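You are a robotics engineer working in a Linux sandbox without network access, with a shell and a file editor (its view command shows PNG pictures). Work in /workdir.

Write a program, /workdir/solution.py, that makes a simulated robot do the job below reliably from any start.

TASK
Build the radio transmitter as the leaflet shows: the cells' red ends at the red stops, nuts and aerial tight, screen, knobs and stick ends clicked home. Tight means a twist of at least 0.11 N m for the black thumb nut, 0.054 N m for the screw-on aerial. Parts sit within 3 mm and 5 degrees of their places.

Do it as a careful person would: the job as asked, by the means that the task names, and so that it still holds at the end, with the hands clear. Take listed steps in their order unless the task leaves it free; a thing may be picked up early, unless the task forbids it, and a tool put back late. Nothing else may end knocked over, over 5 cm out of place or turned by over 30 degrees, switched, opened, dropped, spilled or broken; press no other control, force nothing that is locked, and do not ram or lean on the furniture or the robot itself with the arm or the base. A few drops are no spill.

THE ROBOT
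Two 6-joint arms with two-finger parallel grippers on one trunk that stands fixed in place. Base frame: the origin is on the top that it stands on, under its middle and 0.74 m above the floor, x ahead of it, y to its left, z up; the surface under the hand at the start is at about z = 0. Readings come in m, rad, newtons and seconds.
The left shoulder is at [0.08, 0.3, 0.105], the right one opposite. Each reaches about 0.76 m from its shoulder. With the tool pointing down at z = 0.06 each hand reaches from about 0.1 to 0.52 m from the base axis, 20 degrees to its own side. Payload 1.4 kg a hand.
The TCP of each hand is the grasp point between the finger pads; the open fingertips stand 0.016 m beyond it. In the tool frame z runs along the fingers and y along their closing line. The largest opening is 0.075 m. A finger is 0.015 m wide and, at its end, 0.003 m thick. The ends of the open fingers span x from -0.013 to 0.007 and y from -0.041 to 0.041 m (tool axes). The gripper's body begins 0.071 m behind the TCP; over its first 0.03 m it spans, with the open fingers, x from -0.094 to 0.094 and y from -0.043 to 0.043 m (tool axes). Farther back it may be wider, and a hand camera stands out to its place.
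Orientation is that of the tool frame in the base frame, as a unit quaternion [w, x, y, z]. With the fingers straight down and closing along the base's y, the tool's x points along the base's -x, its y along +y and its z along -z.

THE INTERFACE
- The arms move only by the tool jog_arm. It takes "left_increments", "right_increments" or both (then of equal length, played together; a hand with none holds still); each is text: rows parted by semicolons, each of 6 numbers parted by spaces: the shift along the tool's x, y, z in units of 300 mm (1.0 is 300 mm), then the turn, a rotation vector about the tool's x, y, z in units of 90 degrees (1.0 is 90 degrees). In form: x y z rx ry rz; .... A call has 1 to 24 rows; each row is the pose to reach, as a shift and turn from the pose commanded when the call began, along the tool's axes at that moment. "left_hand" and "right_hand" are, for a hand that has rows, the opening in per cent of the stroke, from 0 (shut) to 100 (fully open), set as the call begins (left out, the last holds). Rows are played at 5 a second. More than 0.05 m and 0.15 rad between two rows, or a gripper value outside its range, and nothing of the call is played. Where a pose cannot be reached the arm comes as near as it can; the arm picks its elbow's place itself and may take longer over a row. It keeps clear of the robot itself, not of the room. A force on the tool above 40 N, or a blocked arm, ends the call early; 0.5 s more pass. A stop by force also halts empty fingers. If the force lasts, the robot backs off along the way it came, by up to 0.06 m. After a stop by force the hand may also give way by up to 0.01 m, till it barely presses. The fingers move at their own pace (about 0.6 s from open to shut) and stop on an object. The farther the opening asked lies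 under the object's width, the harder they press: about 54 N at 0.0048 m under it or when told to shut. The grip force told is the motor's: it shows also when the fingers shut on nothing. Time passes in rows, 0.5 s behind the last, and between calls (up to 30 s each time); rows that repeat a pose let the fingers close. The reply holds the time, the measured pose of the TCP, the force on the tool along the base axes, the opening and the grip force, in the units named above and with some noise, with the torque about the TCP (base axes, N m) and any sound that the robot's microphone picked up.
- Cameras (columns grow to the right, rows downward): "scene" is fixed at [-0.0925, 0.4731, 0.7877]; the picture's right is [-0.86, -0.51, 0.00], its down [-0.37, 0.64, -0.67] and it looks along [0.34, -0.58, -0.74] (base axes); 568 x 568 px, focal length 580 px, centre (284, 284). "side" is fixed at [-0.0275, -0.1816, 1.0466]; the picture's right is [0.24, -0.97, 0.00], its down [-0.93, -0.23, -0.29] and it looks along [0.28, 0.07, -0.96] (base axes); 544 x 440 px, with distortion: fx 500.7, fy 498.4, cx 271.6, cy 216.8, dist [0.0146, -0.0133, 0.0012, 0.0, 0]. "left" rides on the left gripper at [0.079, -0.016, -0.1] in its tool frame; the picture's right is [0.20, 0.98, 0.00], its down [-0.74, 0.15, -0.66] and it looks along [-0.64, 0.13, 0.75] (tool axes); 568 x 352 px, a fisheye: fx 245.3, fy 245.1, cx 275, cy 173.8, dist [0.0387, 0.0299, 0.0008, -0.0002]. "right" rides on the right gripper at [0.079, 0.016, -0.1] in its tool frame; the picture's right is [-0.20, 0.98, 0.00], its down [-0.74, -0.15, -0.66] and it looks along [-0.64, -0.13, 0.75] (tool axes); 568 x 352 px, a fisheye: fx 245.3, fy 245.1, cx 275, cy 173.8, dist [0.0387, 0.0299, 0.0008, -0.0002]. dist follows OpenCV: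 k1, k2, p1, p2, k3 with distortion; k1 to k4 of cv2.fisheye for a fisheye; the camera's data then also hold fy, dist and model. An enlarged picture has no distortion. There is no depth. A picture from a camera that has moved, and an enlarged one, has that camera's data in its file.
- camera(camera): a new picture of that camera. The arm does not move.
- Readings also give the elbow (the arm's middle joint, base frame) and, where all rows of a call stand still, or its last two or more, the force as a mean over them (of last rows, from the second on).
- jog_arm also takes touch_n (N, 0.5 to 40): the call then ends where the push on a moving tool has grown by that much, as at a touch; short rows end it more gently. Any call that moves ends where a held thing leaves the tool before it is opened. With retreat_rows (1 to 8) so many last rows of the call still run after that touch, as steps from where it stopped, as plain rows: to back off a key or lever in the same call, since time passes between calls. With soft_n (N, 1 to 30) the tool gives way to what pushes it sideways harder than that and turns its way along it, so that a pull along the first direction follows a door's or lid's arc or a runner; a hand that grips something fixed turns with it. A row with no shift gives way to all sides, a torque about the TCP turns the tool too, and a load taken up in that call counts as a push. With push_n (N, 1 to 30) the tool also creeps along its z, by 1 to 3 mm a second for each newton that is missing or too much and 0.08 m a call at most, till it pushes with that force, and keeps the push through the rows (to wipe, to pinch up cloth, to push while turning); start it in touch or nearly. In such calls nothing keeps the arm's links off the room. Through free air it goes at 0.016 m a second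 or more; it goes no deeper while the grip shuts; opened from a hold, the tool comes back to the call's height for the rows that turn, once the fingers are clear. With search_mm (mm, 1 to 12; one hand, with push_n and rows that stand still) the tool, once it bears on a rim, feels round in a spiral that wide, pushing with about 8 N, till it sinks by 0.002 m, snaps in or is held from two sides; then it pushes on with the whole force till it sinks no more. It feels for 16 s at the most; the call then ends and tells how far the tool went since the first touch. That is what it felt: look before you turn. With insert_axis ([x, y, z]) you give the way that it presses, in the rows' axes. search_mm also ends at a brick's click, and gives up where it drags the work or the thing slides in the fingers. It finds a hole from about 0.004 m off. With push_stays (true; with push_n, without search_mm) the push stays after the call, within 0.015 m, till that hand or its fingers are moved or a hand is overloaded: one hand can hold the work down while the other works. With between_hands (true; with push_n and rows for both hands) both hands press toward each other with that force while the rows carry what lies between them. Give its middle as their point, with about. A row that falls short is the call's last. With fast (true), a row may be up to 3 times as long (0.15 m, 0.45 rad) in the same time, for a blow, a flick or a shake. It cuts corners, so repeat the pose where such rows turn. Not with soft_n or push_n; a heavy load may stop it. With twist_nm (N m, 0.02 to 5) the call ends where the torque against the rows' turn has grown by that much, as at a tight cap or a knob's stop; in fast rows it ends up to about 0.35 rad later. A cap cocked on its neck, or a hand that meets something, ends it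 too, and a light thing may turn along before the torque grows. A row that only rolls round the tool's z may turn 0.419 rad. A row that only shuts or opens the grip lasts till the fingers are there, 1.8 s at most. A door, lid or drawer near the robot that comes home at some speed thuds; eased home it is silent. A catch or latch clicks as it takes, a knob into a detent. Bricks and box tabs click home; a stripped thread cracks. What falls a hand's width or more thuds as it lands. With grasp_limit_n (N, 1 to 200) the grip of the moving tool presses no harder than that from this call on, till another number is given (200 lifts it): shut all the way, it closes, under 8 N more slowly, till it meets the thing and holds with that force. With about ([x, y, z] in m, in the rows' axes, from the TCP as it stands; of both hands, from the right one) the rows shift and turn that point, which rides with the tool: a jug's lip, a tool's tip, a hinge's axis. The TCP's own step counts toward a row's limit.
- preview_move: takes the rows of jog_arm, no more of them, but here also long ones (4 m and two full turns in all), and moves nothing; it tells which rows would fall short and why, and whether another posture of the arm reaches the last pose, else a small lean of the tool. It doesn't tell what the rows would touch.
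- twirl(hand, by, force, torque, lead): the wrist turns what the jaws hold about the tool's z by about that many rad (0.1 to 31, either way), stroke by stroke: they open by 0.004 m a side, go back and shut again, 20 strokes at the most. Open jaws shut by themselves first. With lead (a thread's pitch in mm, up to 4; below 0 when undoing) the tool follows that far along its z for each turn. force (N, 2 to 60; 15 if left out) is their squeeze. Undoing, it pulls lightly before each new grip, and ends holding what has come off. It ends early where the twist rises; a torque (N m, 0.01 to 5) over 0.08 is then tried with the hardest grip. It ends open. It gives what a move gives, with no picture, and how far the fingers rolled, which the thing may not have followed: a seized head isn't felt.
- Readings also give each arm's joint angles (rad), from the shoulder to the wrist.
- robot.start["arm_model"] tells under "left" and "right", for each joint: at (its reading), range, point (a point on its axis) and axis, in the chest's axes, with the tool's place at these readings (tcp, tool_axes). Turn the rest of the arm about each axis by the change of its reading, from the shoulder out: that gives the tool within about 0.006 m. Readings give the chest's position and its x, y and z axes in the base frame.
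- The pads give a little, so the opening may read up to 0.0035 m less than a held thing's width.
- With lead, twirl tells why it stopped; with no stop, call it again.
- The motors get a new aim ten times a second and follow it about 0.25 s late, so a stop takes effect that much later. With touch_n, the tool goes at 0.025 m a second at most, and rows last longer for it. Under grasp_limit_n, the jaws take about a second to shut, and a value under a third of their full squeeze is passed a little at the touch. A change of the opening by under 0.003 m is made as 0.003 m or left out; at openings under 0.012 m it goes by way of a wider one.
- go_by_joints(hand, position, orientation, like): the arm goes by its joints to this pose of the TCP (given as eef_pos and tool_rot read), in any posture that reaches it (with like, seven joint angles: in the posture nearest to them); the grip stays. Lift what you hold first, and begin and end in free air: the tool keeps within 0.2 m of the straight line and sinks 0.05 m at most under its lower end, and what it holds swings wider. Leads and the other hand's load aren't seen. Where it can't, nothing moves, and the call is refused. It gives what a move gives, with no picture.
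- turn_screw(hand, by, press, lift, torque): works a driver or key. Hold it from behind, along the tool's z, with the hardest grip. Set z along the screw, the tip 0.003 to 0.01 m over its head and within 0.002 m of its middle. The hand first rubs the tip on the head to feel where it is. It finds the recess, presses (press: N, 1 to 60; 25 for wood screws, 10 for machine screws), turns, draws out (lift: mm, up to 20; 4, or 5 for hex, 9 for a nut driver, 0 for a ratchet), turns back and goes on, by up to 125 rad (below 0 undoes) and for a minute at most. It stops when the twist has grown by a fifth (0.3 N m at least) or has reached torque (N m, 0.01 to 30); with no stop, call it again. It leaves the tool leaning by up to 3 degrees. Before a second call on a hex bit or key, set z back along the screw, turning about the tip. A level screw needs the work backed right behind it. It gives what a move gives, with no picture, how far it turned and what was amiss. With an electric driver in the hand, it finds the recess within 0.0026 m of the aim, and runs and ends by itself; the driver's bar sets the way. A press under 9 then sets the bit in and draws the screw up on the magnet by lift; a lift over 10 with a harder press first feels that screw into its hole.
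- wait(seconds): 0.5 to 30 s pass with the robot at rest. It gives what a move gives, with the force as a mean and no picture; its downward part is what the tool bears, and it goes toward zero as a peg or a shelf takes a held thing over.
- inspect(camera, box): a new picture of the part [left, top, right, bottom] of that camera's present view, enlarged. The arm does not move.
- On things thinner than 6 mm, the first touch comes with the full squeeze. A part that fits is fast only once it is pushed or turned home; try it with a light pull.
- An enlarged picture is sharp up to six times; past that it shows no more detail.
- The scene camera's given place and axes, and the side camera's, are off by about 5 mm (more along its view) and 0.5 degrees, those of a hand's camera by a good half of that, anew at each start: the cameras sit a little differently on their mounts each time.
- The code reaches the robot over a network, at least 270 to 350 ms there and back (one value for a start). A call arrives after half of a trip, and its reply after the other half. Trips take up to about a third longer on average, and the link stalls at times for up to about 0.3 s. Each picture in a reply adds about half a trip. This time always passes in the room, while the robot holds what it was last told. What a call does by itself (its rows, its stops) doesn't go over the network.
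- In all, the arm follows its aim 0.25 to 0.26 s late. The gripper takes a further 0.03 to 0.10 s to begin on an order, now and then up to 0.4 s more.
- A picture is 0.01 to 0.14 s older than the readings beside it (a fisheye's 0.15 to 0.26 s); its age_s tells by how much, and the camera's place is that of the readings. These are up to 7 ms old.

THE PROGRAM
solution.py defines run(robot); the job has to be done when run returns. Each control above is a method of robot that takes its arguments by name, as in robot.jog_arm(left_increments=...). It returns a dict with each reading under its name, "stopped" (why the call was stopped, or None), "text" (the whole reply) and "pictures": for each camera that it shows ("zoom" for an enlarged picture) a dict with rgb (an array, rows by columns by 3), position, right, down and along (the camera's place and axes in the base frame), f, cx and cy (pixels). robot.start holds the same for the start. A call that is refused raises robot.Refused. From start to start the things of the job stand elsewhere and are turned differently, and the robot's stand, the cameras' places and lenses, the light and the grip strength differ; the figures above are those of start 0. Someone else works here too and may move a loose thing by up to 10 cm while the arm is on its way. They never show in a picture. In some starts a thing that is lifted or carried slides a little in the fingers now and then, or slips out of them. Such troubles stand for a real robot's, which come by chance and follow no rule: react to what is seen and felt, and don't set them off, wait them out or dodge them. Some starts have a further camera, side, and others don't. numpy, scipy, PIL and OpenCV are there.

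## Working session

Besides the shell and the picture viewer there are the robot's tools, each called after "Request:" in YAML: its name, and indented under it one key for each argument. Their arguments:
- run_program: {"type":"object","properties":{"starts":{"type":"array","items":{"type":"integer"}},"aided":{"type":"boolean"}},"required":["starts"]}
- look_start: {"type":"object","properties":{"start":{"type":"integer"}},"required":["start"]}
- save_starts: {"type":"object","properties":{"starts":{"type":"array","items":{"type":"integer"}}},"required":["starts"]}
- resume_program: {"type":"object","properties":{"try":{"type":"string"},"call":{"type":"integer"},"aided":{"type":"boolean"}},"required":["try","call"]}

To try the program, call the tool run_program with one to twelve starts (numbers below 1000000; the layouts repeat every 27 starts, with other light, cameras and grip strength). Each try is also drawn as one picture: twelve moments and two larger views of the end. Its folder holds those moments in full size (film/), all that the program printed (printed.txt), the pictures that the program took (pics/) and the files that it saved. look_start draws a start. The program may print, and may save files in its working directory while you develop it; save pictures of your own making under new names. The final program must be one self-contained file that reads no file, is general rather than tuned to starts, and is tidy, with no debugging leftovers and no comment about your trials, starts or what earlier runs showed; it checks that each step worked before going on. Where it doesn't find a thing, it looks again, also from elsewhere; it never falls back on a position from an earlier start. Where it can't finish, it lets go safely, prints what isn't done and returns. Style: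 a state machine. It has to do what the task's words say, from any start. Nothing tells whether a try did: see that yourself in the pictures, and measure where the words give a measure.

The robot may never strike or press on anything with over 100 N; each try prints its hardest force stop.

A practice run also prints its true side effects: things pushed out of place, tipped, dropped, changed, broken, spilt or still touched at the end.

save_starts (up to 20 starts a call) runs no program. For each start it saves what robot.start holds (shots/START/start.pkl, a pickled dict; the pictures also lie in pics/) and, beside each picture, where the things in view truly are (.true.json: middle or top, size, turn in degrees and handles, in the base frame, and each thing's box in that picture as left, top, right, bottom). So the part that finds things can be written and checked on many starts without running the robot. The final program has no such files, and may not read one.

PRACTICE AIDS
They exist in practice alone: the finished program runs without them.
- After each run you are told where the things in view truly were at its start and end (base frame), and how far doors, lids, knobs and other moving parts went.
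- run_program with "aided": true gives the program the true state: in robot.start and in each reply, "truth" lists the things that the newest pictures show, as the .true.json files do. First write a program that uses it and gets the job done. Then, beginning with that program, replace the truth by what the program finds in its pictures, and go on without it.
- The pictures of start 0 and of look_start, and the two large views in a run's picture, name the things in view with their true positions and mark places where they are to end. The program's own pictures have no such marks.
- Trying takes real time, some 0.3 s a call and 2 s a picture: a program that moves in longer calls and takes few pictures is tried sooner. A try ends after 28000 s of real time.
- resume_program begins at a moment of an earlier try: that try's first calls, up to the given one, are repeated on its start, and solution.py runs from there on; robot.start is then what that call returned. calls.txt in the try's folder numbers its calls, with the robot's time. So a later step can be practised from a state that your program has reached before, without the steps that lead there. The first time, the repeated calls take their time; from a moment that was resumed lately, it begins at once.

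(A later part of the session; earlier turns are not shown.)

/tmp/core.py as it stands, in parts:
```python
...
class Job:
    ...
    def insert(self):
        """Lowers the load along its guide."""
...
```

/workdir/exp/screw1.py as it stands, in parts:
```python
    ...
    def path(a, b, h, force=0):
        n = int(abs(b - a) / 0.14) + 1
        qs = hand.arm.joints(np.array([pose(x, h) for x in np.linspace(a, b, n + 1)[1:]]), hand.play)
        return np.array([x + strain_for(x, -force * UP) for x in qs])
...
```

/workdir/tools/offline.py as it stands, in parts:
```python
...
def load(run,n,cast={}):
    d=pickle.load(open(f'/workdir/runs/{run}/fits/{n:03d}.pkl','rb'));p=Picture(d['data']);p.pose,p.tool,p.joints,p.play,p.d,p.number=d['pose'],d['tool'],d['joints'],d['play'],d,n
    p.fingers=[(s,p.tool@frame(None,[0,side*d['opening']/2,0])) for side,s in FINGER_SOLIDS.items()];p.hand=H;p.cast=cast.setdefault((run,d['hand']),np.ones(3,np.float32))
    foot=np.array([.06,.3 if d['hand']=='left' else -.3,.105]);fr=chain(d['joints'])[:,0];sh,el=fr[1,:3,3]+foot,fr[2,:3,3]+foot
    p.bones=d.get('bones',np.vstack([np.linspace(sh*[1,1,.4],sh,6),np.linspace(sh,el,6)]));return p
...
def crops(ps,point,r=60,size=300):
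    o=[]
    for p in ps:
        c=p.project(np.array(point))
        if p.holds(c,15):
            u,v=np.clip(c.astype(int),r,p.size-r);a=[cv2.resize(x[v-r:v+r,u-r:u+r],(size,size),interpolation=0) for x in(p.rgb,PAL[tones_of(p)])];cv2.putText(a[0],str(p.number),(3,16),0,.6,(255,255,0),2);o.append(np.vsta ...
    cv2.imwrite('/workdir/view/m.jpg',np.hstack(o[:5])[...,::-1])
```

```bash
cd /workdir; cat src/z_dev.py; cat exp/screw1.py; cat tools/offline.py tools/build.sh tools/fakeall.sh; wc tools/fake.py
```

```text
# ================================================================ development only
import os, pickle, time, traceback
SC = np.array([1e3, 1e3, 1e3, 57.3, 57.3, 57.3])
np.set_printoptions(precision=2, suppress=True, linewidth=200)
DEV = dict(n=0, t0=time.time(), log=open('log.txt', 'w'), job=None, calls=0, pics=[])
def note(*a):
    j = DEV['job']
    print('%4d %6.1f' % (DEV['calls'], j.body.reply['time_s'] if j else 0), *[round(x, 3) if isinstance(x, float) else x for x in a], file=DEV['log'], flush=True)
def _wrap(owner, name):
    def deco(f):
        old = owner[name] if isinstance(owner, dict) else getattr(owner, name)
        new = lambda *a, **k: f(old, *a, **k)
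        new.__name__ = name
        owner.__setitem__(name, new) if isinstance(owner, dict) else setattr(owner, name, new)
    return deco
@_wrap(Body, 'call')
def _(old, self, control, **k):
    DEV['calls'] += 1
    try: r = old(self, control, **k)
    except Exception as e:
        note('REFUSED', control, str(e)[:200]); raise
    h = k.get('hand') or ('left' if 'left_increments' in k else 'right')
    extra = {a: b for a, b in k.items() if 'increments' not in a}
    if r['stopped'] or control == 'twirl' or 'heard' in r['text'] or h + '_hand' in extra:
        txt = ' | '.join(l for l in r['text'].split('\n') if not l.startswith(('left', 'right', 'chest', 'time_s', 'truth', 'stops so far')))
        note('  ', control, h, extra, 'F', r[h + '_force'], 'T', r[h + '_torque'][2], 'op', r[h + '_opening'], r[h + '_grip_force'], 'STOP' if r['stopped'] else '', txt[:420])
    return r
@_wrap(Hand, 'glide')
def _(old, self, pose, *a, **k):
    d = gap(pose, self.pose); r = old(self, pose, *a, **k); note('   glide', (d * SC)[:3], 'left', gap(pose, self.pose) * SC); return r
@_wrap(Hand, 'take_aim')
def _(old, self):
    if self.aim is None: note('   take_aim', self.name, 'sag', np.degrees(self.sag))
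    return old(self)
@_wrap(Hand, 'travel')
def _(old, self, way, *a, **k):
    r = old(self, way, *a, **k); note('   travel', self.name, len(way), 'q', self.joints, 'left', gap(self.arm.links(way[-1], self.play)[6, 0], self.pose) * SC); return r
def _flush():
    p = DEV.get('pic')
    if p is not None:
        os.makedirs('fits', exist_ok=True)
        im = (255 * (p.rgb / 255.) ** .75).astype(np.uint8); rec = []
        for (shape, fit), col in zip(p.drawn.values(), ((0, 255, 0), (255, 0, 255), (255, 255, 0), (0, 255, 255)) * 20):
            rec.append((getattr(shape, 'name', '?'), fit.pose, fit.score, fit.picture_pose))
            if hasattr(fit, 'outline'):
                keep = p.pose; p.pose = fit.picture_pose
                for u, v in np.clip(np.rint(fit.outline.drawn(fit.pose)[0]), 0, p.size - 1).astype(int): im[v, u] = col
                p.pose = keep
        cv2.imwrite('fits/%03d.jpg' % p.number, im[..., ::-1], [1, 92])
        pickle.dump(dict(data=p.data, hand=p.hand.name, joints=p.joints, play=p.play, pose=p.pose, tool=p.tool, opening=p.opening, fits=rec, state=p.state, truth=p.truth, mount=p.hand.arm.mount, errors=p.hand.arm.errors), open('fits/%03d.pkl' % p.number, 'wb'))
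    DEV['pic'] = None
@_wrap(Picture, '__init__')
def _(old, self, data):
    old(self, data); self.data = data; self.drawn = {}
@_wrap(Hand, 'picture')
def _(old, self, *a, **k):
    _flush(); DEV['calls'] += 1; DEV['n'] += 1
    p = DEV['pic'] = old(self, *a, **k); p.number = DEV['n']; p.opening = self.opening; p.state = DEV.get('state'); p.truth = DEV.get('truth'); return p
@_wrap(Body, 'overview')
def _(old, self, *a):
    DEV['calls'] += 1; return old(self, *a)
@_wrap(Fit, '__init__')
def _(old, self, picture, shape, *a, **k):
    old(self, picture, shape, *a, **k); self.picture_pose = picture.pose
    if id(shape) not in picture.drawn or picture.drawn[id(shape)][1].score < self.score: picture.drawn[id(shape)] = shape, self
for _k in list(globals().values()):
    if isinstance(_k, Kind): _k.shape.name = _k.name
@_wrap(globals(), 'trim_camera')
def _(old, hand):
    m = hand.arm.mount; r = old(hand); note('trim', hand.name, DEV['pic'].drawn[id(FINGER_RIMS)][1].score, gap(hand.arm.mount, m) * SC); return r
@_wrap(Sight, 'locate')
def _(old, self, picture, thing, *a, **k):
    b = thing.pose; r = old(self, picture, thing, *a, **k); f = picture.drawn[id(thing.shape)][1]; r_ = r; r = bool(r)
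    note(' pic', picture.number, 'locate', thing.kind.name, r, f.score, 'moved', gap(thing.pose, b) * SC, 'z %.1f tilt %.2f' % (thing.pose[2, 3] * 1e3, np.degrees(np.arccos(min(thing.pose[2, 2], 1))))); return r_
@_wrap(Sight, 'weigh_load')
def _(old, self, picture, *a, **k):
    h = picture.hand; b = h.anchor; r = old(self, picture, *a, **k)
    note(' pic', picture.number, 'load', h.load.kind.name, r, picture.drawn[id(h.load.shape)][1].score, 'off', gap(h.in_hand, b) * SC, 'SLID' if h.anchor is not b else ''); return r
@_wrap(Planner, 'transfer')
def _(old, self, thing, goals, *a, **k):
    t = time.process_time(); r = old(self, thing, goals, *a, **k)
    note('plan', thing.kind.name, thing.middle, len(goals), '%.1fs' % (time.process_time() - t), r[0] and [(s.hand.name, s.grip.lean, 'rough' * s.grip.rough, round(s.grip.width * 1e3), round(s.opening * 1e3), round(float(s.cost), 2), s.part[:3, 3]) for s in r]); return r
@_wrap(globals(), 'find')
def _(old, pictures, kind, known, chart, sway, least, *a):
    t = time.process_time(); r = old(pictures, kind, known, chart, sway, .5, *a)
    note('find', kind.name, len(pictures), '%.1fs' % (time.process_time() - t), *['%.2f %s z%.1f' % (w, x.middle[:2].round(3).tolist(), x.pose[2, 2]) for w, x in r[:4]]); return [x for x in r if x[0] > least]
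@_wrap(globals(), 'merit')
def _(old, *a):
    r = old(*a)
    if DEV['state'][0] == 'approach': note('merit', r)
    return r
@_wrap(Job, 'sweep')
def _(old, self, *a):
    r = old(self, *a); c = self.chart; note('sweep', [p.number for p in r], 'wall', float(c.wall))
    cv2.imwrite('chart%03d.png' % DEV['n'], np.dstack([c.puzzling * 255, c.bare * 90, np.clip(c.room[::4, ::4] * 900, 0, 255)]).astype(np.uint8)[::-1, ::-1]); return r
class _Robot:
    def __init__(s, r): s.r = r
    def __getattr__(s, n):
        f = getattr(s.r, n)
        if n not in ('camera', 'inspect'): return f
        def g(**k):
            r = f(**k); DEV['truth'] = r.get('truth'); return r
        return g
def _run(self):
    DEV['job'] = self; state = DEV.get('first', lambda j: j.wake)(self)
    while state:
        DEV['state'] = state.__name__, self.steps[0].kind.name if self.steps else ''
        note('==', *DEV['state'], 'real %.0f cpu %.0f' % (time.time() - DEV['t0'], time.process_time()))
        if state.__name__ == 'choose': _checkpoint(self)
        if DEV.get('stop', lambda j, s: 0)(self, state.__name__): break
        try: state = state()
        except Slip: note('SLIP'); state = self.recover
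Job.run = _run
def _checkpoint(j):
    os.makedirs('ck', exist_ok=True); cal = j.sight.calibration
    pickle.dump(dict(reading=[h.reading for h in j.body.hands], arms=[(h.arm.mount, h.arm.errors, h.play, h.lens.data) for h in j.body.hands], sightings=[cal.sightings[a] for a in cal.arms], spots=cal.spots, doubt=cal.doubt,
        things=[(t.kind.name, t.pose, t.doubt, t.spot) for t in j.things], steps=[STEPS.index(s) for s in j.steps], seated={STEPS.index(s): j.things.index(t) for s, t in j.seated.items()},
        casts=[h.cast for h in j.body.hands], chart=(np.packbits(j.chart.bare), np.packbits(j.chart.explained), j.chart.wall)), open('ck/%04d.pkl' % DEV['calls'], 'wb'))
def _resume(j):
    ck = pickle.load(open(DEV['ck'], 'rb')); cal = j.sight.calibration; kinds = {k.name: k for k in globals().values() if isinstance(k, Kind)}
    for h, (mount, errors, play, lens), s, cast in zip(j.body.hands, ck['arms'], ck['sightings'], ck['casts']):
        h.arm.mount, h.arm.errors, h.play, h.lens = mount, errors, play, Picture(lens); cal.sightings[h.arm] = s; h.cast[:] = cast
    cal.spots, cal.doubt = ck['spots'], ck['doubt']
    for name, pose, doubt, spot in ck['things']:
        j.things.append(Thing(kinds[name], pose, doubt)); j.things[-1].spot = spot
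    j.steps[:] = [STEPS[i] for i in ck['steps']]; j.seated.update({STEPS[s]: j.things[t] for s, t in ck['seated'].items()})
    c = j.chart; c.bare, c.explained = (np.unpackbits(x)[:c.x.size].reshape(c.x.shape) > 0 for x in ck['chart'][:2]); c.wall = ck['chart'][2]; c.update(j.things)
    DEV['calls'] = int(os.path.basename(DEV['ck'])[:4])
    return j.choose
if os.path.exists('/workdir/resume.txt'):
    DEV['ck'] = open('/workdir/resume.txt').read().strip(); DEV['first'] = _resume
_final = run
def run(robot):
    if 'ck' in DEV:
        for h, a in zip(('left', 'right'), pickle.load(open(DEV['ck'], 'rb'))['arms']):
            if h not in robot.start.setdefault('pictures', {}): robot.start['pictures'][h] = robot.camera(camera=h)['pictures'][h]
    try: _final(_Robot(robot))
    except Exception:
        note(traceback.format_exc()); print(traceback.format_exc()[-600:])
    _flush(); note('end real %.0f cpu %.0f' % (time.time() - DEV['t0'], time.process_time()))

def _truth(j, hand, step):
    p = hand.picture(carry(j.seat_of(step), circle(0, 0, 0, 110, 8))); j.locate_work(p); s = j.seat_of(step)[:3, 3]
    note('TRUTH', *[(t['name'][-9:], t['centre'], t['yaw'], t['tilt']) for t in p.truth or [] if 'face' in t['name'] or norm(np.array(t['centre'][:2]) - s[:2]) < .012])
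    return p
def _fasten(self):
    hand, step = self.leaving.hand, self.steps[0]
    grip = hand.grip; soft = 10 if step.kind is NUT else 8
    def tq(tag):
        r = self.body.reply
        note(tag, 'T', r[hand.name + '_torque'], 'F', r[hand.name + '_force'], 'lag', None if hand.aim is None else np.degrees(hand.aim - hand.joints + hand.sag), 'h', (hand.pose[2, 3] - pose(0)[2, 3]) * 1e3, 'op', hand.opening * 1e3, r[hand.name + '_grip_force'], 'q5 %.3f' % hand.joints[5])
    def pose(angle, height=0):
        return shifted(self.seat_of(step), height * UP) @ frame(rot_z(-angle)) @ self.spin @ inverse(grip.pose) @ grip.pose @ grip.pose
    def pose(angle, height=0):
        return shifted(self.seat_of(step), height * UP) @ frame(rot_z(-angle)) @ self.spin @ grip.pose
    angles = np.arange(-42, 43) * 0.1
    q = hand.arm.joints(np.array([pose(a, 2 * MM) for a in angles]))
    ok = (joint_room(q) > 0.06) & (np.abs(q[:, 5] - hand.joints[5] - angles) < 1.5)
    lo = hi = 42
    while lo > 0 and ok[lo - 1]: lo -= 1
    while hi < 84 and ok[hi + 1]: hi += 1
    lo, hi = angles[lo], angles[hi]; note('range', lo, hi)
    def now(): return -wrap(heading((inverse(pose(0)) @ hand.pose)[:3, 0]) * -1 + 0)
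    def path(a, b, h, force=0):
        n = int(abs(b - a) / 0.14) + 1
        qs = hand.arm.joints(np.array([pose(x, h) for x in np.linspace(a, b, n + 1)[1:]]), hand.play)
        return np.array([x + strain_for(x, -force * UP) for x in qs])
    def where(): return angles[np.argmin(np.abs(q[:, 5] - hand.joints[5]) + 9 * (angles < lo - .15) + 9 * (angles > hi + .15))]
    total, h = 0, self.height
    hand.press(2); thing, hand.load = hand.load, None
    hand.set_opening(0, 2, grasp_limit_n=soft); tq('soft')
    a = 0
    for stroke in range(22):
        p = path(a, hi, h - 0.3 * MM, 2.0); hand.take_aim()
        earlier = np.vstack([[hand.joints] * 4, p])[:len(p)]
        aims = list(p + lead_for(p - earlier) - hand.sag); q0 = hand.joints[5]
        stopped = hand.send(aims + aims[-1:] * 2, twist_nm=0.06 if step.kind is NUT else 0.04); total += hand.joints[5] - q0
        tq('stroke %d total %.1f' % (stroke, total)); h = hand.pose[2, 3] - pose(0)[2, 3]
        hand.press(0, 1)
        hand.set_opening(grip.width + 10 * MM)
        a = lo if not stopped else (lo + hi) / 2
        hand.follow(path(where(), a, h), rest=1)
        pic = _truth(self, hand, step)
        fit = match(pic, thing.shape, [shifted(self.seat_of(step), h * UP)], spread_of([0.7, 0.7, 4], [1, 1, 2]), self.sight.screens(pic, thing))
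        note('fit', fit.score, gap(fit.pose, self.seat_of(step)) * SC)
        hand.settle(pose(a, h), 0.7 * MM, 2)
        hand.set_opening(0, 6, grasp_limit_n=200 if stopped else soft); tq('shut')
        if stopped: break
    hand.press(8); tq('pressed')
    base = hand.aim.copy(); here = hand.joints.copy()
    for n in range(1, 13 if DEV.setdefault('nth', 0) != 1 else 5):
        d = n * (0.5 if step.kind is NUT else 0.35) * DEG * (1 + n / 12)
        hand.take_aim()
        aim = base + hand.arm.joints(pose(a + d, h)) - hand.arm.joints(pose(a, h))
        hand.send([aim] * 3); tq('tight %.2f turned %.2f' % (d / DEG, (hand.joints[5] - here[5]) / DEG))
    DEV['nth'] += 1
    hand.send([base] * 3); tq('back')
    hand.load = thing
    self.release(hand, grip.width + 10 * MM)
    _truth(self, hand, step)
    if len(self.steps) > 1 and self.steps[1].kind is KNOB: del self.steps[1:5]
    return self.check
_fasten.__name__ = 'fasten'
Job.fasten = _fasten
"""helpers to rebuild pictures of a run"""
import pickle,glob,sys
sys.path.insert(0,'/tmp')
from core import *
np.set_printoptions(precision=2,suppress=True,linewidth=200)
class H:
    load=None
def load(run,n,cast={}):
    d=pickle.load(open(f'/workdir/runs/{run}/fits/{n:03d}.pkl','rb'));p=Picture(d['data']);p.pose,p.tool,p.joints,p.play,p.d,p.number=d['pose'],d['tool'],d['joints'],d['play'],d,n
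    p.fingers=[(s,p.tool@frame(None,[0,side*d['opening']/2,0])) for side,s in FINGER_SOLIDS.items()];p.hand=H;p.cast=cast.setdefault((run,d['hand']),np.ones(3,np.float32))
    foot=np.array([.06,.3 if d['hand']=='left' else -.3,.105]);fr=chain(d['joints'])[:,0];sh,el=fr[1,:3,3]+foot,fr[2,:3,3]+foot
    p.bones=d.get('bones',np.vstack([np.linspace(sh*[1,1,.4],sh,6),np.linspace(sh,el,6)]));return p
PAL=np.array([[0,0,0],[60,90,140],[255,0,0],[255,140,0],[255,255,0],[0,220,0],[0,0,255],[50,50,50],[130,130,130],[255,255,255]],np.uint8)
def crops(ps,point,r=60,size=300):
    o=[]
    for p in ps:
        c=p.project(np.array(point))
        if p.holds(c,15):
            u,v=np.clip(c.astype(int),r,p.size-r);a=[cv2.resize(x[v-r:v+r,u-r:u+r],(size,size),interpolation=0) for x in(p.rgb,PAL[tones_of(p)])];cv2.putText(a[0],str(p.number),(3,16),0,.6,(255,255,0),2);o.append(np.vstack(a))
    cv2.imwrite('/workdir/view/m.jpg',np.hstack(o[:5])[...,::-1])
#!/bin/bash
# build.sh [extra files]: final = src/[a-y]_*.py only
cd /workdir; cat src/[a-y]_*.py "$@" > solution.py; python -m py_compile solution.py && wc -l solution.py
cd /workdir; export OMP_NUM_THREADS=1 OPENBLAS_NUM_THREADS=1
rm -rf /tmp/fake; for s in "$@"; do echo $s; done | xargs -P2 -I{} sh -c 'echo {} $(timeout 200 python tools/fake.py {} | tail -n 3) plans $(grep -c " plan " /tmp/fake/{}/log.txt) $(tail -n1 /tmp/fake/{}/log.txt)'
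  60  243 4780 tools/fake.py
```

```bash
cd /workdir; cat tools/fake.py; cat tools/layouts.py
```

```text
"""a kinematic stand-in for the robot: no physics, blank pictures; vision is patched to agree"""
import sys,os,pickle,numpy as np
n=int(sys.argv[1]);sys.path.insert(0,'/workdir');sys.path.insert(0,'/workdir/tools');os.makedirs(f'/tmp/fake/{n}',exist_ok=True);os.chdir(f'/tmp/fake/{n}')
import solution as S
from solution import *
from layouts import truth
class Fake:
    class Refused(Exception): pass
    def __init__(s,n):
        s.start=pickle.load(open(f'/workdir/shots/{n}/start.pkl','rb'));s.start['truth']=truth(n);s.r=dict(s.start);s.r['text']='';s.r['stopped']=None
    def jog_arm(s,**k):
        r=s.r=dict(s.r,stopped=None)
        for h in('left','right'):
            if h+'_increments' not in k: continue
            q=r[h+'_tool_rot'];A=S.frame(S.Rotation.from_quat(list(q[1:])+[q[0]]).as_matrix(),r[h+'_eef_pos']);P=A
            rows=k[h+'_increments'].split(';');assert len(rows)<=24
            for row in rows:
                v=np.array(row.split(),float);N=A@S.frame(S.rot(v[3:]*np.pi/2),v[:3]*.3);d=S.gap(N,P);P=N
                if S.norm(d[:3])>.05 or S.norm(d[3:])>.15: raise s.Refused(str(d))
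            q=S.Rotation.from_matrix(P[:3,:3]).as_quat();r[h+'_tool_rot']=[q[3],*q[:3]];r[h+'_eef_pos']=list(P[:3,3]);r['time_s']+=.2*len(rows)+.8
            if h+'_hand' in k: r[h+'_opening']=k[h+'_hand']*.00075 or S.DEV['job'].taking.grip.width-.001
        return r
    def preview_move(s,**k):
        j=S.DEV['job'];name=list(k)[0].split('_')[0];h=[x for x in j.body.hands if x.name==name][0];v=np.array(list(k.values())[0].split(';')[-1].split(),float)
        T=h.reading@S.frame(S.rot(v[3:]*np.pi/2),v[:3]*.3);fr=np.array([[shifted(f[0],h.foot)] for f in chain(joints_for(shifted(T,-h.foot)))])
        room=j.planner().elbow_room(fr,carry(T,np.vstack([HAND_BODY.at(h.opening),FINGER_ENDS.at(h.opening)]))[None])[0]
        if room<-.003: S.note('BARRED',room)
        return {'text':'no clear posture' if room<-.003 else 'ok'}
    def go_by_joints(s,**k): return s.r
    def twirl(s,**k): s.r=dict(s.r,stopped='tight');return s.r
    def camera(s,camera): return s.start
    def inspect(s,camera,box):
        assert 0<=box[0]<box[2]<=568 and 0<=box[1]<box[3]<=352,box
        f=245*568/(box[2]-box[0]);c=np.array([box[0]+box[2],box[1]+box[3]])/2-[275,174]
        return {'pictures':{'zoom':dict(s.start['pictures'][camera],rgb=np.zeros((568,568,3),np.uint8),model=None,dist=None,f=f,fy=f,cx=284-c[0]*f/245,cy=284-c[1]*f/245)}}
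def init(self,picture,shape,pose,*a,**k):
    self.picture,self.pose,self.score,self.count,self.weight,self.picture_pose=picture,pose,.8,100,np.diag([1e7]*3+[1e5]*3),picture.pose;picture.drawn[id(shape)]=shape,self
T=[]
for t in truth(n):
    m=t['name'];k=[v for w,v in(('back',BACK),('face',FACE),('board',BOARD),('screen',SCREEN),('cell',CELL),('toggle',TOGGLE),('module',MODULE),('red',RED_GIMBAL),('blue',BLUE_GIMBAL),('nut',NUT),('knob',KNOB),('stick end',STICK_END)) if w in m][0]
    T.append(Thing(k,frame(rot_z(t['yaw']*DEG)@rot_y(np.pi/2),t['centre']) if k is CELL else frame(rot_z(t['yaw']*DEG),t['centre'][:2]+[0])@k.stances[k is STICK_END],.004))
rng=np.random.default_rng(n);WALL=min([t.middle[1]-.09 for t in T]+[-.43]);FOOT=max([t.middle[0]+t.kind.size*.4+.02 for t in T if abs(t.middle[1])<.2]+[.48])
for k in TELLTALES:
    while k is not TRAY and sum(t.kind is k for t in T)<k.count:
        p=rng.uniform([.1,WALL+.08],[.46,.1]);t=Thing(k,frame(rot_z(rng.uniform(0,7)),[*p,0])@k.stances[k in(STICK_END,AERIAL)],.004)
        if all(norm(t.middle-o.middle)>.03+(o.kind.size+k.size)*.45 for o in T) and .12<norm(p-[.06,-.3])<.5: T.append(t)
def tones(p):
    if not hasattr(p,'labels'):
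        q=p.on_level(np.stack(np.meshgrid(*(np.arange(2,s,4) for s in p.size)),2),0);x,y=q[...,0],q[...,1]
        tab=(y>WALL)&(x>-.05)&(x<.72)&~((x>FOOT)&(abs(y)<.2));p.labels=np.where(robot_in(p)[1],0,cv2.resize(np.where(tab,1,9).astype(np.uint8),tuple(p.size),interpolation=0)).astype(np.uint8)
    return p.labels
S.Fit.__init__=init;S.slide=lambda picture,shape,pose,*a:(pose,1);S._flush=lambda:0;S.tones_of=tones;S.merit=lambda *a:.8
S.find=lambda pictures,kind,known,*a:[(.9,t) for t in T if t.kind is kind and t not in known]
S.lead_for=lambda x:0*x;S.strain_for=lambda q,f:0*q
S.run(Fake(n))
j=DEV['job']
if j.steps and j.thing:
    st=j.steps[0];P=j.planner(j.thing);k=st.kind;t=j.thing;seat=shifted(j.seat_of(st),st.short*UP)
    print('at',t.middle[:2].round(2),'z%.1f'%t.pose[2,2],'here',len(P.stances(k,k.grips,t.rested,LIFT)),'rough',k.rough_grips and len(P.stances(k,k.rough_grips,t.rested,LIFT)),'seat',seat[:2,3].round(2),
      [(h.name[0],g.lean) for h,g in P.stances(k,k.grips,seat,st.rise+.025,most_lean=DEG if st.push or st.twist else 25*DEG)],'spots',len(P.free_spots(k.size/2+.008,9)))
import json,glob,numpy as np
def truth(s):
    out=[]
    for f in sorted(glob.glob(f'/workdir/shots/{s}/pics/*.true.json')):
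        t=json.load(open(f)); t=t['things'] if isinstance(t,dict) else t
        for x in t:
            if not any(y['name']==x['name'] and np.allclose(y['centre'],x['centre'],atol=.002) for y in out): out.append(x)
    return out
if __name__=='__main__':
  for s in range(27):
    T=truth(s);L=np.array([.06,.3]);R=np.array([.06,-.3]);o=''
    for t in sorted(T,key=lambda t:t['name']):
        c=np.array(t['centre'][:2]);dl,dr=np.linalg.norm(c-L),np.linalg.norm(c-R)
        n=t['name']
        if 'back' in n: h=f"shell({c[0]:.2f},{c[1]:.2f},{t['yaw']:.0f}) L{dl:.2f} R{dr:.2f}"
        elif min(dl,dr)>.45 or min(dl,dr)<.14: o+=f" {n.split()[-1]}:{'L' if dl<dr else 'R'}{min(dl,dr):.2f}"
    print(s,len(T),h,o)
```

```bash
cd /workdir; ls runs/011_start15 runs/012_start15; grep "==" runs/011_start15/log.txt | awk '{printf "%s %s %s %s %s r%s c%s | ", $1,$2,$4,$5,"",$(NF-2),$NF}' | cut -c1-3500; echo; grep -E "stroke|TRUTH|tight|back|pressed|shut|soft" runs/012_start15/log.txt | cut -c1-230 | sed -n '22,62p'
```

```text
runs/011_start15:
calls.txt
chart035.png
chart045.png
ck
film
film.png
fits
log.txt
pics
printed.txt
solution.py

runs/012_start15:
calls.txt
ck
film
film.png
fits
log.txt
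pics
printed.txt
solution.py
0 0.0 wake board  r0 c1 | 10 6.9 calibrate board  r20 c6 | 47 89.4 survey board  r105 c11 | 108 224.1 choose board  r249 c32 | 108 224.1 approach board  r250 c32 | 111 236.1 grasp board  r259 c33 | 120 247.9 carry board  r269 c33 | 122 255.1 align board  r276 c33 | 131 264.3 insert board  r288 c33 | 134 268.8 fasten board  r293 c33 | 137 273.2 check board  r298 c33 | 138 273.2 choose screen  r300 c34 | 138 273.2 approach screen  r300 c34 | 140 278.7 grasp screen  r306 c34 | 146 287.7 carry screen  r315 c34 | 148 296.5 align screen  r324 c34 | 155 303.7 insert screen  r334 c35 | 158 308.3 fasten screen  r341 c35 | 165 319.3 check screen  r356 c35 | 166 319.3 choose cell  r358 c35 | 166 319.3 approach cell  r359 c36 | 169 330.4 grasp cell  r369 c37 | 175 339.3 set_down cell  r379 c37 | 183 351.0 choose cell  r394 c37 | 183 351.0 approach cell  r394 c37 | 186 358.6 grasp cell  r402 c37 | 192 367.7 carry cell  r413 c37 | 194 376.3 align cell  r424 c37 | 199 380.7 insert cell  r433 c38 | 203 385.7 fasten cell  r440 c38 | 206 390.2 check cell  r444 c38 | 207 390.2 choose cell  r446 c38 | 207 390.2 approach cell  r446 c38 | 209 394.2 grasp cell  r450 c39 | 214 402.0 carry cell  r458 c39 | 215 407.9 align cell  r463 c39 | 222 414.9 insert cell  r473 c39 | 224 417.9 fasten cell  r475 c39 | 227 422.5 check cell  r478 c39 | 228 422.5 choose toggle  r480 c40 | 228 422.5 approach toggle  r480 c40 | 231 430.2 grasp toggle  r486 c40 | 238 440.2 carry toggle  r495 c40 | 239 443.8 align toggle  r498 c40 | 247 451.8 insert toggle  r510 c41 | 252 458.6 fasten toggle  r518 c41 | 255 462.8 check toggle  r523 c41 | 256 462.8 choose toggle  r524 c41 | 256 462.8 approach toggle  r524 c41 | 259 471.6 grasp toggle  r533 c42 | 264 479.5 carry toggle  r543 c42 | 265 483.7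 align toggle  r548 c42 | 272 490.3 insert toggle  r559 c42 | 276 496.2 fasten toggle  r567 c42 | 279 500.8 check toggle  r576 c42 | 280 500.8 choose module  r578 c43 | 280 500.8 approach module  r579 c44 | 283 507.7 grasp module  r584 c44 | 288 515.5 set_down module  r592 c44 | 296 528.1 choose module  r610 c44 | 296 528.1 approach module  r610 c44 | 299 536.8 grasp module  r618 c45 | 304 544.5 carry module  r626 c45 | 306 552.3 align module  r635 c45 | 313 559.1 insert module  r645 c46 | 318 565.6 fasten module  r652 c46 | 321 570.2 check module  r657 c46 | 322 570.2 choose red  r659 c46 | 322 570.2 approach red  r659 c46 | 324 574.0 grasp red  r664 c47 | 329 582.0 carry red  r671 c47 | 330 585.8 align red  r674 c47 | 337 593.1 insert red  r684 c47 | 340 597.6 fasten red  r690 c47 | 343 602.1 check red  r695 c47 | 344 602.1 choose blue  r697 c48 | 344 602.1 approach blue  r697 c48 | 346 606.4 grasp blue  r702 c48 | 351 614.1 carry blue  r710 c48 | 352 618.5 align blue  r716 c48 | 357 623.5 insert blue  r725 c49 | 360 628.0 fasten blue  r731 c49 | 363 632.5 check blue  r736 c49 | 364 632.5 choose face  r737 c50 | 364 632.5 approach face  r738 c50 | 366 636.5 grasp face  r742 c50 | 371 644.3 carry face  r749 c50 | 372 648.5 align face  r753 c50 | 379 655.6 insert face  r763 c51 | 386 665.0 fasten face  r773 c51 | 389 669.5 check face  r777 c51 | 390 669.5 choose thumb  r779 c51 | 390 669.5 approach thumb  r779 c51 | 393 675.6 grasp thumb  r784 c51 | 398 683.6 carry thumb  r792 c52 | 400 692.9 align thumb  r805 c52 | 406 698.6 insert thumb  r816 c52 | 409 703.1 fasten thumb  r825 c52 | 416 749.8 check thumb  r895 c53 | 417 749.8 choose thumb  r897 c53 | 417 749.8 approach thumb  r897 c53 | 419 754.

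 473  896.3 TRUTH ('ace shell', [0.187, 0.129, 0.037], 25.0, 0) ('thumb nut', [0.12, 0.096, 0.051], 42.0, 0)
 476  902.0 shut T [0.05, -0.01, 0.02] F [0.1, -0.4, 0.2] lag [ 0.15 -0.2  -0.03  0.47  0.06  0.15] h -3.274 op 21.0 11.2 q5 -2.016
 478  914.1 stroke 7 total 30.8 T [0.05, 0.03, 0.04] F [0.3, 1.3, 0.0] lag [-0.06 -0.33  0.89  0.07  0.96  0.63] h -4.937 op 21.0 11.4 q5 1.873
 483  924.8 TRUTH ('ace shell', [0.187, 0.129, 0.037], 25.0, 0) ('thumb nut', [0.12, 0.096, 0.051], 170.0, 0)
 484  928.4 shut T [0.06, -0.02, -0.01] F [-0.5, -0.1, 0.3] lag [-0.05 -0.12 -0.08  0.39  0.1  -0.09] h -4.697 op 21.3 12.8 q5 -2.018
 486  939.7 stroke 8 total 34.7 T [0.08, -0.02, 0.06] F [0.7, 1.8, 2.3] lag [ 0.01 -0.08  0.73  0.21  1.45  0.67] h -5.846 op 21.3 13.3 q5 1.872
 491  950.2 TRUTH ('ace shell', [0.187, 0.129, 0.037], 25.0, 0) ('thumb nut', [0.121, 0.096, 0.05], -63.0, 0)
 493  954.8 shut T [0.01, 0.03, 0.01] F [-0.2, 0.0, -0.6] lag [ 0.25 -0.3   0.18  0.18  0.14  0.45] h -6.332 op 21.5 12.8 q5 -2.020
 494  960.8 stroke 9 total 36.4 T [-0.05, -0.07, -0.06] F [-0.1, 2.6, 2.6] lag None h -6.832 op 21.3 12.6 q5 -0.338
 499  966.1 TRUTH ('ace shell', [0.187, 0.129, 0.037], 25.0, 0) ('thumb nut', [0.121, 0.095, 0.05], -156.0, 0)
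 501  970.4 shut T [0.1, -0.04, -0.06] F [0.1, -1.6, 0.1] lag [-0.1   0.36  0.12 -0.14 -0.18  0.12] h -6.599 op 20.5 59.8 q5 -0.050
 502  972.0 pressed T [-0.1, -0.01, -0.04] F [0.6, 0.5, 8.1] lag [ 0.07  2.31  0.92 -1.38  0.17  0.05] h -7.523 op 20.5 60.2 q5 -0.052
 503  973.5 tight 0.54 turned 0.22 T [0.11, 0.03, 0.06] F [-1.0, -1.9, 6.9] lag [-0.04  2.14  1.16 -1.59 -0.01  0.31] h -7.605 op 20.5 60.2 q5 -0.048
 504  974.9 tight 1.17 turned 0.30 T [-0.04, 0.02, 0.07] F [0.1, 0.2, 7.6] lag [-0.02  2.22  1.04 -1.48  0.08  0.8 ] h -7.617 op 20.5 60.1 q5 -0.046
 505  976.3 tight 1.88 turned 0.67 T [-0.05, 0.05, 0.1] F [0.2, -1.3, 6.8] lag [-0.05  2.22  1.03 -1.47  0.07  1.07] h -7.622 op 20.5 59.4 q5 -0.040
 506  977.7 tight 2.67 turned 1.41 T [-0.07, 0.13, 0.07] F [-0.4, -0.1, 7.7] lag [-0.06  2.22  1.04 -1.47  0.06  1.04] h -7.629 op 20.5 60.9 q5 -0.027
 507  979.1 tight 3.54 turned 1.92 T [-0.03, 0.07, 0.09] F [-0.1, 0.0, 7.2] lag [-0.09  2.22  1.04 -1.46  0.05  1.31] h -7.63 op 20.5 60.3 q5 -0.018
 508  980.6 tight 4.50 turned 2.65 T [-0.03, 0.1, 0.1] F [0.4, -0.7, 7.6] lag [-0.1   2.12  1.2  -1.6   0.11  1.46] h -7.625 op 20.5 60.1 q5 -0.005
 509  982.0 tight 5.54 turned 3.70 T [-0.01, 0.07, 0.03] F [1.3, -1.0, 7.2] lag [-0.11  2.25  0.99 -1.43  0.02  1.34] h -7.632 op 20.5 60.3 q5 0.013
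 510  983.4 tight 6.67 turned 4.92 T [-0.03, 0.1, 0.08] F [0.5, -1.2, 7.7] lag [-0.07  2.15  1.15 -1.57  0.07  1.13] h -7.627 op 20.5 60.1 q5 0.034
 511  984.9 tight 7.88 turned 5.67 T [0.02, 0.11, 0.07] F [0.9, -0.4, 6.2] lag [-0.12  2.14  1.16 -1.57  0.06  1.48] h -7.63 op 20.5 59.9 q5 0.047
 512  986.3 tight 9.17 turned 6.99 T [0.02, 0.08, 0.1] F [-0.6, -0.5, 8.3] lag [-0.1   2.14  1.16 -1.56  0.03  1.32] h -7.632 op 20.5 60.2 q5 0.070
 513  987.7 tight 10.54 turned 8.00 T [0.06, 0.07, 0.13] F [0.4, -0.9, 6.1] lag [-0.11  2.04  1.33 -1.7   0.09  1.55] h -7.628 op 20.5 60.0 q5 0.088
 514  989.1 tight 12.00 turned 9.32 T [0.07, 0.05, 0.14] F [0.4, -1.2, 7.9] lag [-0.1   2.03  1.34 -1.69  0.07  1.54] h -7.631 op 20.5 59.7 q5 0.111
 515  990.8 back T [-0.11, -0.08, -0.1] F [-0.6, 0.2, 7.5] lag [ 0.09  2.22  1.08 -1.45  0.15 -1.16] h -7.43 op 20.5 60.3 q5 -0.031
 519  995.4 TRUTH ('ace shell', [0.187, 0.129, 0.037], 25.0, 0) ('thumb nut', [0.12, 0.096, 0.05], -157.0, 0)
 560 1060.4 pressed 6.354
 562 1063.3 soft T [0.07, -0.04, -0.03] F [-0.6, -0.7, 1.3] lag [ 0.01  0.43  0.18 -0.68  0.03 -0.02] h 4.935 op 21.0 12.1 q5 0.027
 563 1070.1 stroke 0 total 1.9 T [0.07, 0.03, 0.02] F [1.1, -1.4, 0.3] lag [0.11 0.06 0.03 0.8  0.26 0.25] h 4.102 op 21.0 12.4 q5 1.977
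 568 1080.8 TRUTH ('ace shell', [0.187, 0.129, 0.037], 25.0, 0) ('thumb nut', [0.256, 0.157, 0.055], -40.0, 0)
 571 1086.5 shut T [0.0, 0.04, -0.02] F [1.8, -0.2, 0.6] lag [-0.25 -0.26  0.14  0.3  -0.01 -0.21] h 4.113 op 21.0 12.2 q5 -1.909
 573 1098.0 stroke 1 total 5.8 T [-0.08, -0.11, 0.04] F [0.7, -0.3, 1.0] lag [ 0.21 -0.28  0.5   0.62  1.12  0.76] h 3.181 op 21.0 12.5 q5 1.960
 578 1108.8 TRUTH ('ace shell', [0.187, 0.129, 0.037], 25.0, 0) ('thumb nut', [0.256, 0.157, 0.054], 81.0, 0)
 579 1112.4 shut T [-0.03, 0.03, -0.03] F [0.6, -0.1, 0.9] lag [-0.2   0.04 -0.06  0.71  0.01 -0.19] h 3.402 op 21.3 12.1 q5 -1.911
 581 1124.5 stroke 2 total 9.7 T [-0.08, -0.04, 0.04] F [0.8, -0.9, 1.2] lag [ 0.18 -0.14  0.43  0.65  0.93  0.92] h 2.385 op 21.3 11.8 q5 1.956
 586 1135.1 TRUTH ('ace shell', [0.187, 0.129, 0.037], 25.0, 0) ('thumb nut', [0.256, 0.157, 0.053], -159.0, 0)
 587 1138.7 shut T [0.02, 0.01, 0.03] F [-0.1, 0.8, 0.1] lag [-0.16  0.01  0.13  0.34  0.12  0.2 ] h 3.322 op 21.0 11.0 q5 -1.920
 589 1150.2 stroke 3 total 13.6 T [-0.06, -0.09, 0.02] F [0.3, -0.7, 1.9] lag [ 0.04 -0.42  0.76  0.3   1.06  0.68] h 1.97 op 21.0 10.0 q5 1.959
 594 1160.7 TRUTH ('ace shell', [0.187, 0.129, 0.037], 25.0, 0) ('thumb nut', [0.256, 0.157, 0.053], -38.0, 0)
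 596 1165.4 shut T [-0.02, 0.01, -0.04] F [-0.6, -0.4, 0.8] lag [-0.08  0.32 -0.15  0.45 -0.16  0.01] h 1.334 op 21.0 12.6 q5 -1.909
 598 1177.2 stroke 4 total 17.4 T [-0.04, -0.12, 0.03] F [0.3, -0.9, 1.4] lag [ 0.14 -0.34  0.3   0.78  1.05  0.45] h -0.107 op 21.0 12.2 q5 1.960
```

```bash
cd /workdir; cat runs/012_start15/printed.txt | tail -20; tail -5 runs/012_start15/calls.txt | cut -c1-300; grep -E "stroke|TRUTH|tight|back|pressed|shut|soft" runs/012_start15/log.txt | cut -c1-200 | tail -22; tail -12 runs/012_start15/log.txt | cut -c1-300; grep -i twirl runs/011_start15/log.txt | cut -c1-600 | head -8
```

```text
Not done: the aerial would not go in
861 1633.5 s jog_arm
862 1634.8 s jog_arm
863 1636.2 s jog_arm
864 1638.0 s jog_arm
865 1638.3 s inspect
 607 1204.6 stroke 5 total 21.3 T [-0.04, -0.06, 0.01] F [0.7, -0.5, 0.9] lag [ 0.18 -0.28  0.52  0.46  1.21  0.6 ] h -0.873 op 21.3 13.0 q5 1.958
 612 1215.3 TRUTH ('ace shell', [0.187, 0.128, 0.037], 24.0, 0) ('thumb nut', [0.256, 0.157, 0.052], -161.0, 0)
 615 1220.9 shut T [-0.01, -0.1, 0.01] F [-1.7, 0.4, -0.5] lag [0.22 0.05 0.01 0.11 0.25 0.18] h -1.088 op 21.0 10.2 q5 -1.913
 617 1231.6 stroke 6 total 25.2 T [-0.03, -0.1, 0.01] F [0.2, -1.1, 0.0] lag [-0.07 -0.42  0.55  0.39  0.53  0.21] h -2.572 op 21.0 10.8 q5 1.968
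 622 1242.3 TRUTH ('ace shell', [0.187, 0.128, 0.037], 25.0, 0) ('thumb nut', [0.256, 0.157, 0.051], -37.0, 0)
 624 1247.0 shut T [-0.01, -0.01, 0.0] F [0.3, -0.2, 0.2] lag [-0.03  0.05 -0.13  0.45  0.1   0.06] h -2.789 op 21.3 8.1 q5 -1.913
 626 1258.4 stroke 7 total 29.1 T [-0.05, -0.13, 0.06] F [0.6, -2.0, 1.3] lag [ 0.03 -0.23  0.37  0.7   1.11  0.78] h -3.853 op 21.3 6.9 q5 1.957
 631 1269.1 TRUTH ('ace shell', [0.187, 0.128, 0.037], 25.0, 0) ('thumb nut', [0.256, 0.157, 0.051], 85.0, 0)
 634 1274.8 shut T [0.04, 0.04, -0.03] F [1.0, -1.2, 0.5] lag [ 0.03 -0.27  0.23  0.15  0.01  0.12] h -3.661 op 21.3 12.4 q5 -1.916
 636 1287.9 stroke 8 total 32.9 T [-0.01, -0.07, 0.03] F [0.2, -2.7, 3.2] lag [ 0.03 -0.18  0.51  0.59  0.95  0.32] h -4.453 op 21.3 12.5 q5 1.964
 641 1298.8 TRUTH ('ace shell', [0.187, 0.128, 0.037], 25.0, 0) ('thumb nut', [0.256, 0.157, 0.05], -152.0, 0)
 643 1303.5 shut T [0.0, 0.05, 0.0] F [0.0, -0.3, -0.9] lag [ 0.09  0.15 -0.08  0.27  0.08  0.07] h -5.662 op 21.3 11.6 q5 -1.909
 644 1310.5 stroke 9 total 35.1 T [-0.02, 0.09, -0.06] F [-0.3, 0.3, 0.2] lag None h -6.175 op 21.3 11.4 q5 0.198
 649 1315.7 TRUTH ('ace shell', [0.187, 0.128, 0.037], 25.0, 0) ('thumb nut', [0.255, 0.157, 0.05], 76.0, 0)
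 652 1320.7 shut T [0.06, -0.1, -0.01] F [-0.7, -0.2, -0.7] lag [ 0.18  0.2  -0.44  0.16  0.01  0.26] h -7.415 op 20.5 60.3 q5 0.023
 653 1322.3 pressed T [-0.01, -0.02, -0.01] F [0.2, -1.1, 8.7] lag [ 0.05  1.17  1.01 -3.2  -0.   -0.06] h -7.867 op 20.5 59.8 q5 0.024
 654 1323.8 tight 0.54 turned 0.09 T [0.04, -0.1, 0.08] F [-0.3, -1.5, 9.3] lag [-0.01  1.17  1.01 -3.2   0.    0.31] h -7.866 op 20.5 60.1 q5 0.025
 655 1325.3 tight 1.17 turned 0.23 T [0.07, -0.14, 0.06] F [0.5, -0.3, 8.6] lag [ 0.01  1.16  1.02 -3.21  0.    0.7 ] h -7.867 op 20.5 59.8 q5 0.028
 656 1326.7 tight 1.88 turned 0.71 T [0.09, -0.18, 0.04] F [-0.6, -0.5, 9.7] lag [ 0.01  1.17  1.02 -3.2   0.02  0.83] h -7.865 op 20.5 60.2 q5 0.036
 657 1328.2 tight 2.67 turned 1.13 T [0.11, -0.16, 0.03] F [-1.1, -1.2, 8.3] lag [-0.02  1.16  1.02 -3.21  0.04  1.09] h -7.865 op 20.5 60.1 q5 0.043
 658 1329.6 back T [0.02, 0.0, -0.06] F [0.6, -0.7, 9.2] lag [ 0.11  1.3   0.9  -3.08 -0.05 -0.74] h -7.821 op 20.5 59.9 q5 0.035
 662 1334.1 TRUTH ('ace shell', [0.187, 0.128, 0.037], 24.0, 0) ('thumb nut', [0.255, 0.157, 0.05], 76.0, 0)
 854 1626.7    glide [ 0.  0. 25.] left [ 1.09  0.46  0.32 -0.01  0.01 -0.2 ]
 855 1626.7  pic 82 load aerial True 0.626 off [-2.99  0.4   1.46  0.46 -3.22 -0.82] SLID
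 855 1626.7 == set_down aerial real 2105 cpu 39
 856 1629.9    travel right 7 q [ 0.5  -0.25  2.35  1.02 -0.02  1.28] left [-0.09  0.23  0.64  0.14 -0.01  0.16]
 857 1629.9  pic 83 load aerial True 0.632 off [-0.03  0.06  0.15  0.07  0.05 -0.35] 
 858 1632.1    glide [  0.17   0.09 -16.74] left [-0.15  0.76  0.64 -0.   -0.17  0.07]
 859 1633.5    glide [-0.15  0.76 -3.36] left [ 0.48  0.52  0.77 -0.06 -0.02  0.16]
 861 1636.2    jog_arm right {'right_hand': 32.93333333333333} F [0.3, -0.6, -0.2] T 0.0 op 0.025 0.1  
 862 1638.0    glide [ 0.  0. 30.] left [-0.39  0.03 -0.18  0.03  0.12  0.05]
 863 1638.0  pic 84 locate aerial True 0.731 moved [-1.58  1.03  0.12 -0.12 -0.21 -1.23] z 6.4 tilt 93.18
 863 1638.0 == choose aerial real 2119 cpu 39
 863 1638.0 end real 2119 cpu 39
 411  743.7    twirl right {'hand': 'right', 'by': 6, 'lead': 1.0, 'torque': 0.16} F [-1.7, -4.2, 0.1] T 0.08 op 0.021 15.7 STOP fingers rolled: 3.543 | strokes: 5 | stopped: the arm has no room for the strokes
 411  743.7 twirled 5.579 [   7.31   -5.     -5.58   -2.02   -0.11 -146.22] [ 1.33  0.48  1.43  1.21 -0.04  1.83]
 457  875.8    twirl left {'hand': 'left', 'by': 6, 'lead': 1.0, 'torque': 0.16} F [0.4, -0.1, -1.0] T -0.02 op 0.075 0.0  fingers rolled: 3.805 | strokes: 4
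 457  875.8 twirled -1.839 [-0.33 -0.34  1.84 -1.3   1.88 98.15] [-0.76 -0.07  2.16  1.1   0.01  1.63]
 459  939.7    twirl left {'hand': 'left', 'by': 6, 'lead': 1.0, 'torque': 0.16} F [0.6, -0.3, 0.8] T 0.02 op 0.075 0.0  fingers rolled: 6.004 | strokes: 3
 459  939.7 twirled -1.591 [-3.09  5.06  1.59 -2.49  3.59 81.4 ] [-0.78 -0.03  2.12  1.07 -0.02  1.31]
 461 1009.0    twirl left {'hand': 'left', 'by': 6, 'lead': 1.0, 'torque': 0.16} F [-0.5, -0.7, 0.4] T -0.02 op 0.075 0.0  fingers rolled: 3.508 | strokes: 3
 461 1009.0 twirled -5.763 [  1.31  -0.64   5.76  -2.88   2.03 123.31] [-0.75 -0.15  2.25  1.1  -0.    2.06]
```

```bash
cd /workdir; export OMP_NUM_THREADS=1 OPENBLAS_NUM_THREADS=1; cat src/[a-y]_*.py > /tmp/core.py; grep -E "sweep|find" runs/011_start13/log.txt | cut -c1-220 | head -50; cat > /tmp/t.py <<'E'
import sys; sys.path.insert(0,'/workdir/tools')
from offline import *
ps=[load('011_start13',n) for n in range(22,45)]
crops(ps,[.477,.104,.02])
E
python /tmp/t.py && echo ok
```

```text
  10    7.2 find back shell 4 3.2s 0.59 [0.194, -0.137] z1.0 0.57 [0.174, -0.134] z1.0
  10    7.2 find face shell 4 0.0s
  16   21.4 sweep [3, 4, 5] wall -0.42
  16   21.4 find back shell 3 1.1s 0.87 [0.207, -0.164] z1.0
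  16   21.4 find face shell 3 0.3s 0.90 [0.429, -0.077] z1.0
 102  197.3 sweep [22, 23, 24, 25, 26, 27, 28, 29, 30, 31, 32, 33, 34, 35, 36, 37, 38, 39, 40, 41, 42, 43, 44] wall -0.822
 102  197.3 find board 23 2.0s 0.82 [0.265, 0.118] z1.0 0.55 [0.547, -0.461] z1.0
 102  197.3 find red gimbal 23 0.4s
 102  197.3 find blue gimbal 23 4.7s 0.82 [0.477, 0.104] z1.0 0.76 [0.115, -0.006] z1.0 0.59 [0.452, -0.232] z1.0 0.59 [0.257, 0.526] z1.0
 102  197.3 find module 23 0.7s 0.89 [0.377, -0.213] z1.0 0.50 [0.255, 0.529] z1.0
 102  197.3 find cell 23 0.6s 0.96 [0.331, -0.462] z0.0 0.88 [0.237, -0.313] z-0.1 0.59 [0.51, -0.441] z-0.0 0.52 [0.238, -0.595] z0.1
 102  197.3 find screen 23 3.5s 0.86 [0.457, -0.226] z1.0 0.58 [0.255, 0.526] z1.0
 102  197.3 find toggle 23 0.2s 0.85 [0.495, -0.427] z1.0 0.83 [0.247, -0.576] z1.0
 102  197.3 find knob 23 0.1s 0.85 [0.363, -0.38] z1.0 0.84 [0.332, -0.315] z1.0
 102  197.3 find aerial 23 2.1s 0.86 [0.432, -0.591] z-0.1 0.67 [0.257, 0.53] z-0.1
 102  197.3 find cell tray 23 0.5s 0.69 [0.246, -0.343] z1.0 0.59 [0.241, -0.354] z1.0
 102  197.3 find thumb nut 23 0.8s 0.91 [0.421, -0.534] z1.0 0.90 [0.262, -0.633] z1.0 0.65 [0.254, 0.529] z1.0 0.65 [0.25, -0.195] z1.0
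 102  197.3 find stick end 23 4.2s 0.91 [0.162, -0.516] z-0.0 0.86 [0.076, -0.536] z-0.1 0.69 [0.227, -0.374] z0.1 0.68 [0.268, 0.531] z-1.0
 128  273.3 sweep [45, 46, 47, 48, 49, 50, 51, 52, 53, 54, 55] wall -0.822
 128  273.3 find red gimbal 11 0.3s
 146  311.5 sweep [56, 57, 58, 59, 60, 61, 62, 63] wall -0.822
 146  311.5 find red gimbal 8 0.0s
 932 1194.3 sweep [79] wall -0.822
 932 1194.3 find red gimbal 1 0.4s
 932 1194.3 find cell 1 0.1s 0.99 [0.24, 0.036] z0.0
1050 1376.8 sweep [105] wall -0.822
1050 1376.8 find red gimbal 1 0.0s
1061 1393.2 sweep [106, 107, 108, 109, 110] wall -0.822
1061 1393.2 find red gimbal 5 0.3s
1122 1506.1 sweep [111, 112, 113, 114, 115, 116, 117, 118, 119, 120, 121, 122, 123, 124, 125, 126, 127, 128, 129, 130, 131, 132, 133, 134, 135, 136, 137, 138, 139] wall -0.822
1122 1506.1 find red gimbal 29 0.9s
1222 1723.2 sweep [140, 141, 142, 143, 144, 145, 146, 147, 148, 149, 150, 151, 152, 153, 154, 155, 156, 157, 158, 159, 160, 161, 162, 163, 164, 165, 166, 167, 168, 169, 170, 171, 172, 173, 174, 175, 176, 177, 178, 179, 1
1222 1723.2 find red gimbal 46 0.7s
ok
```

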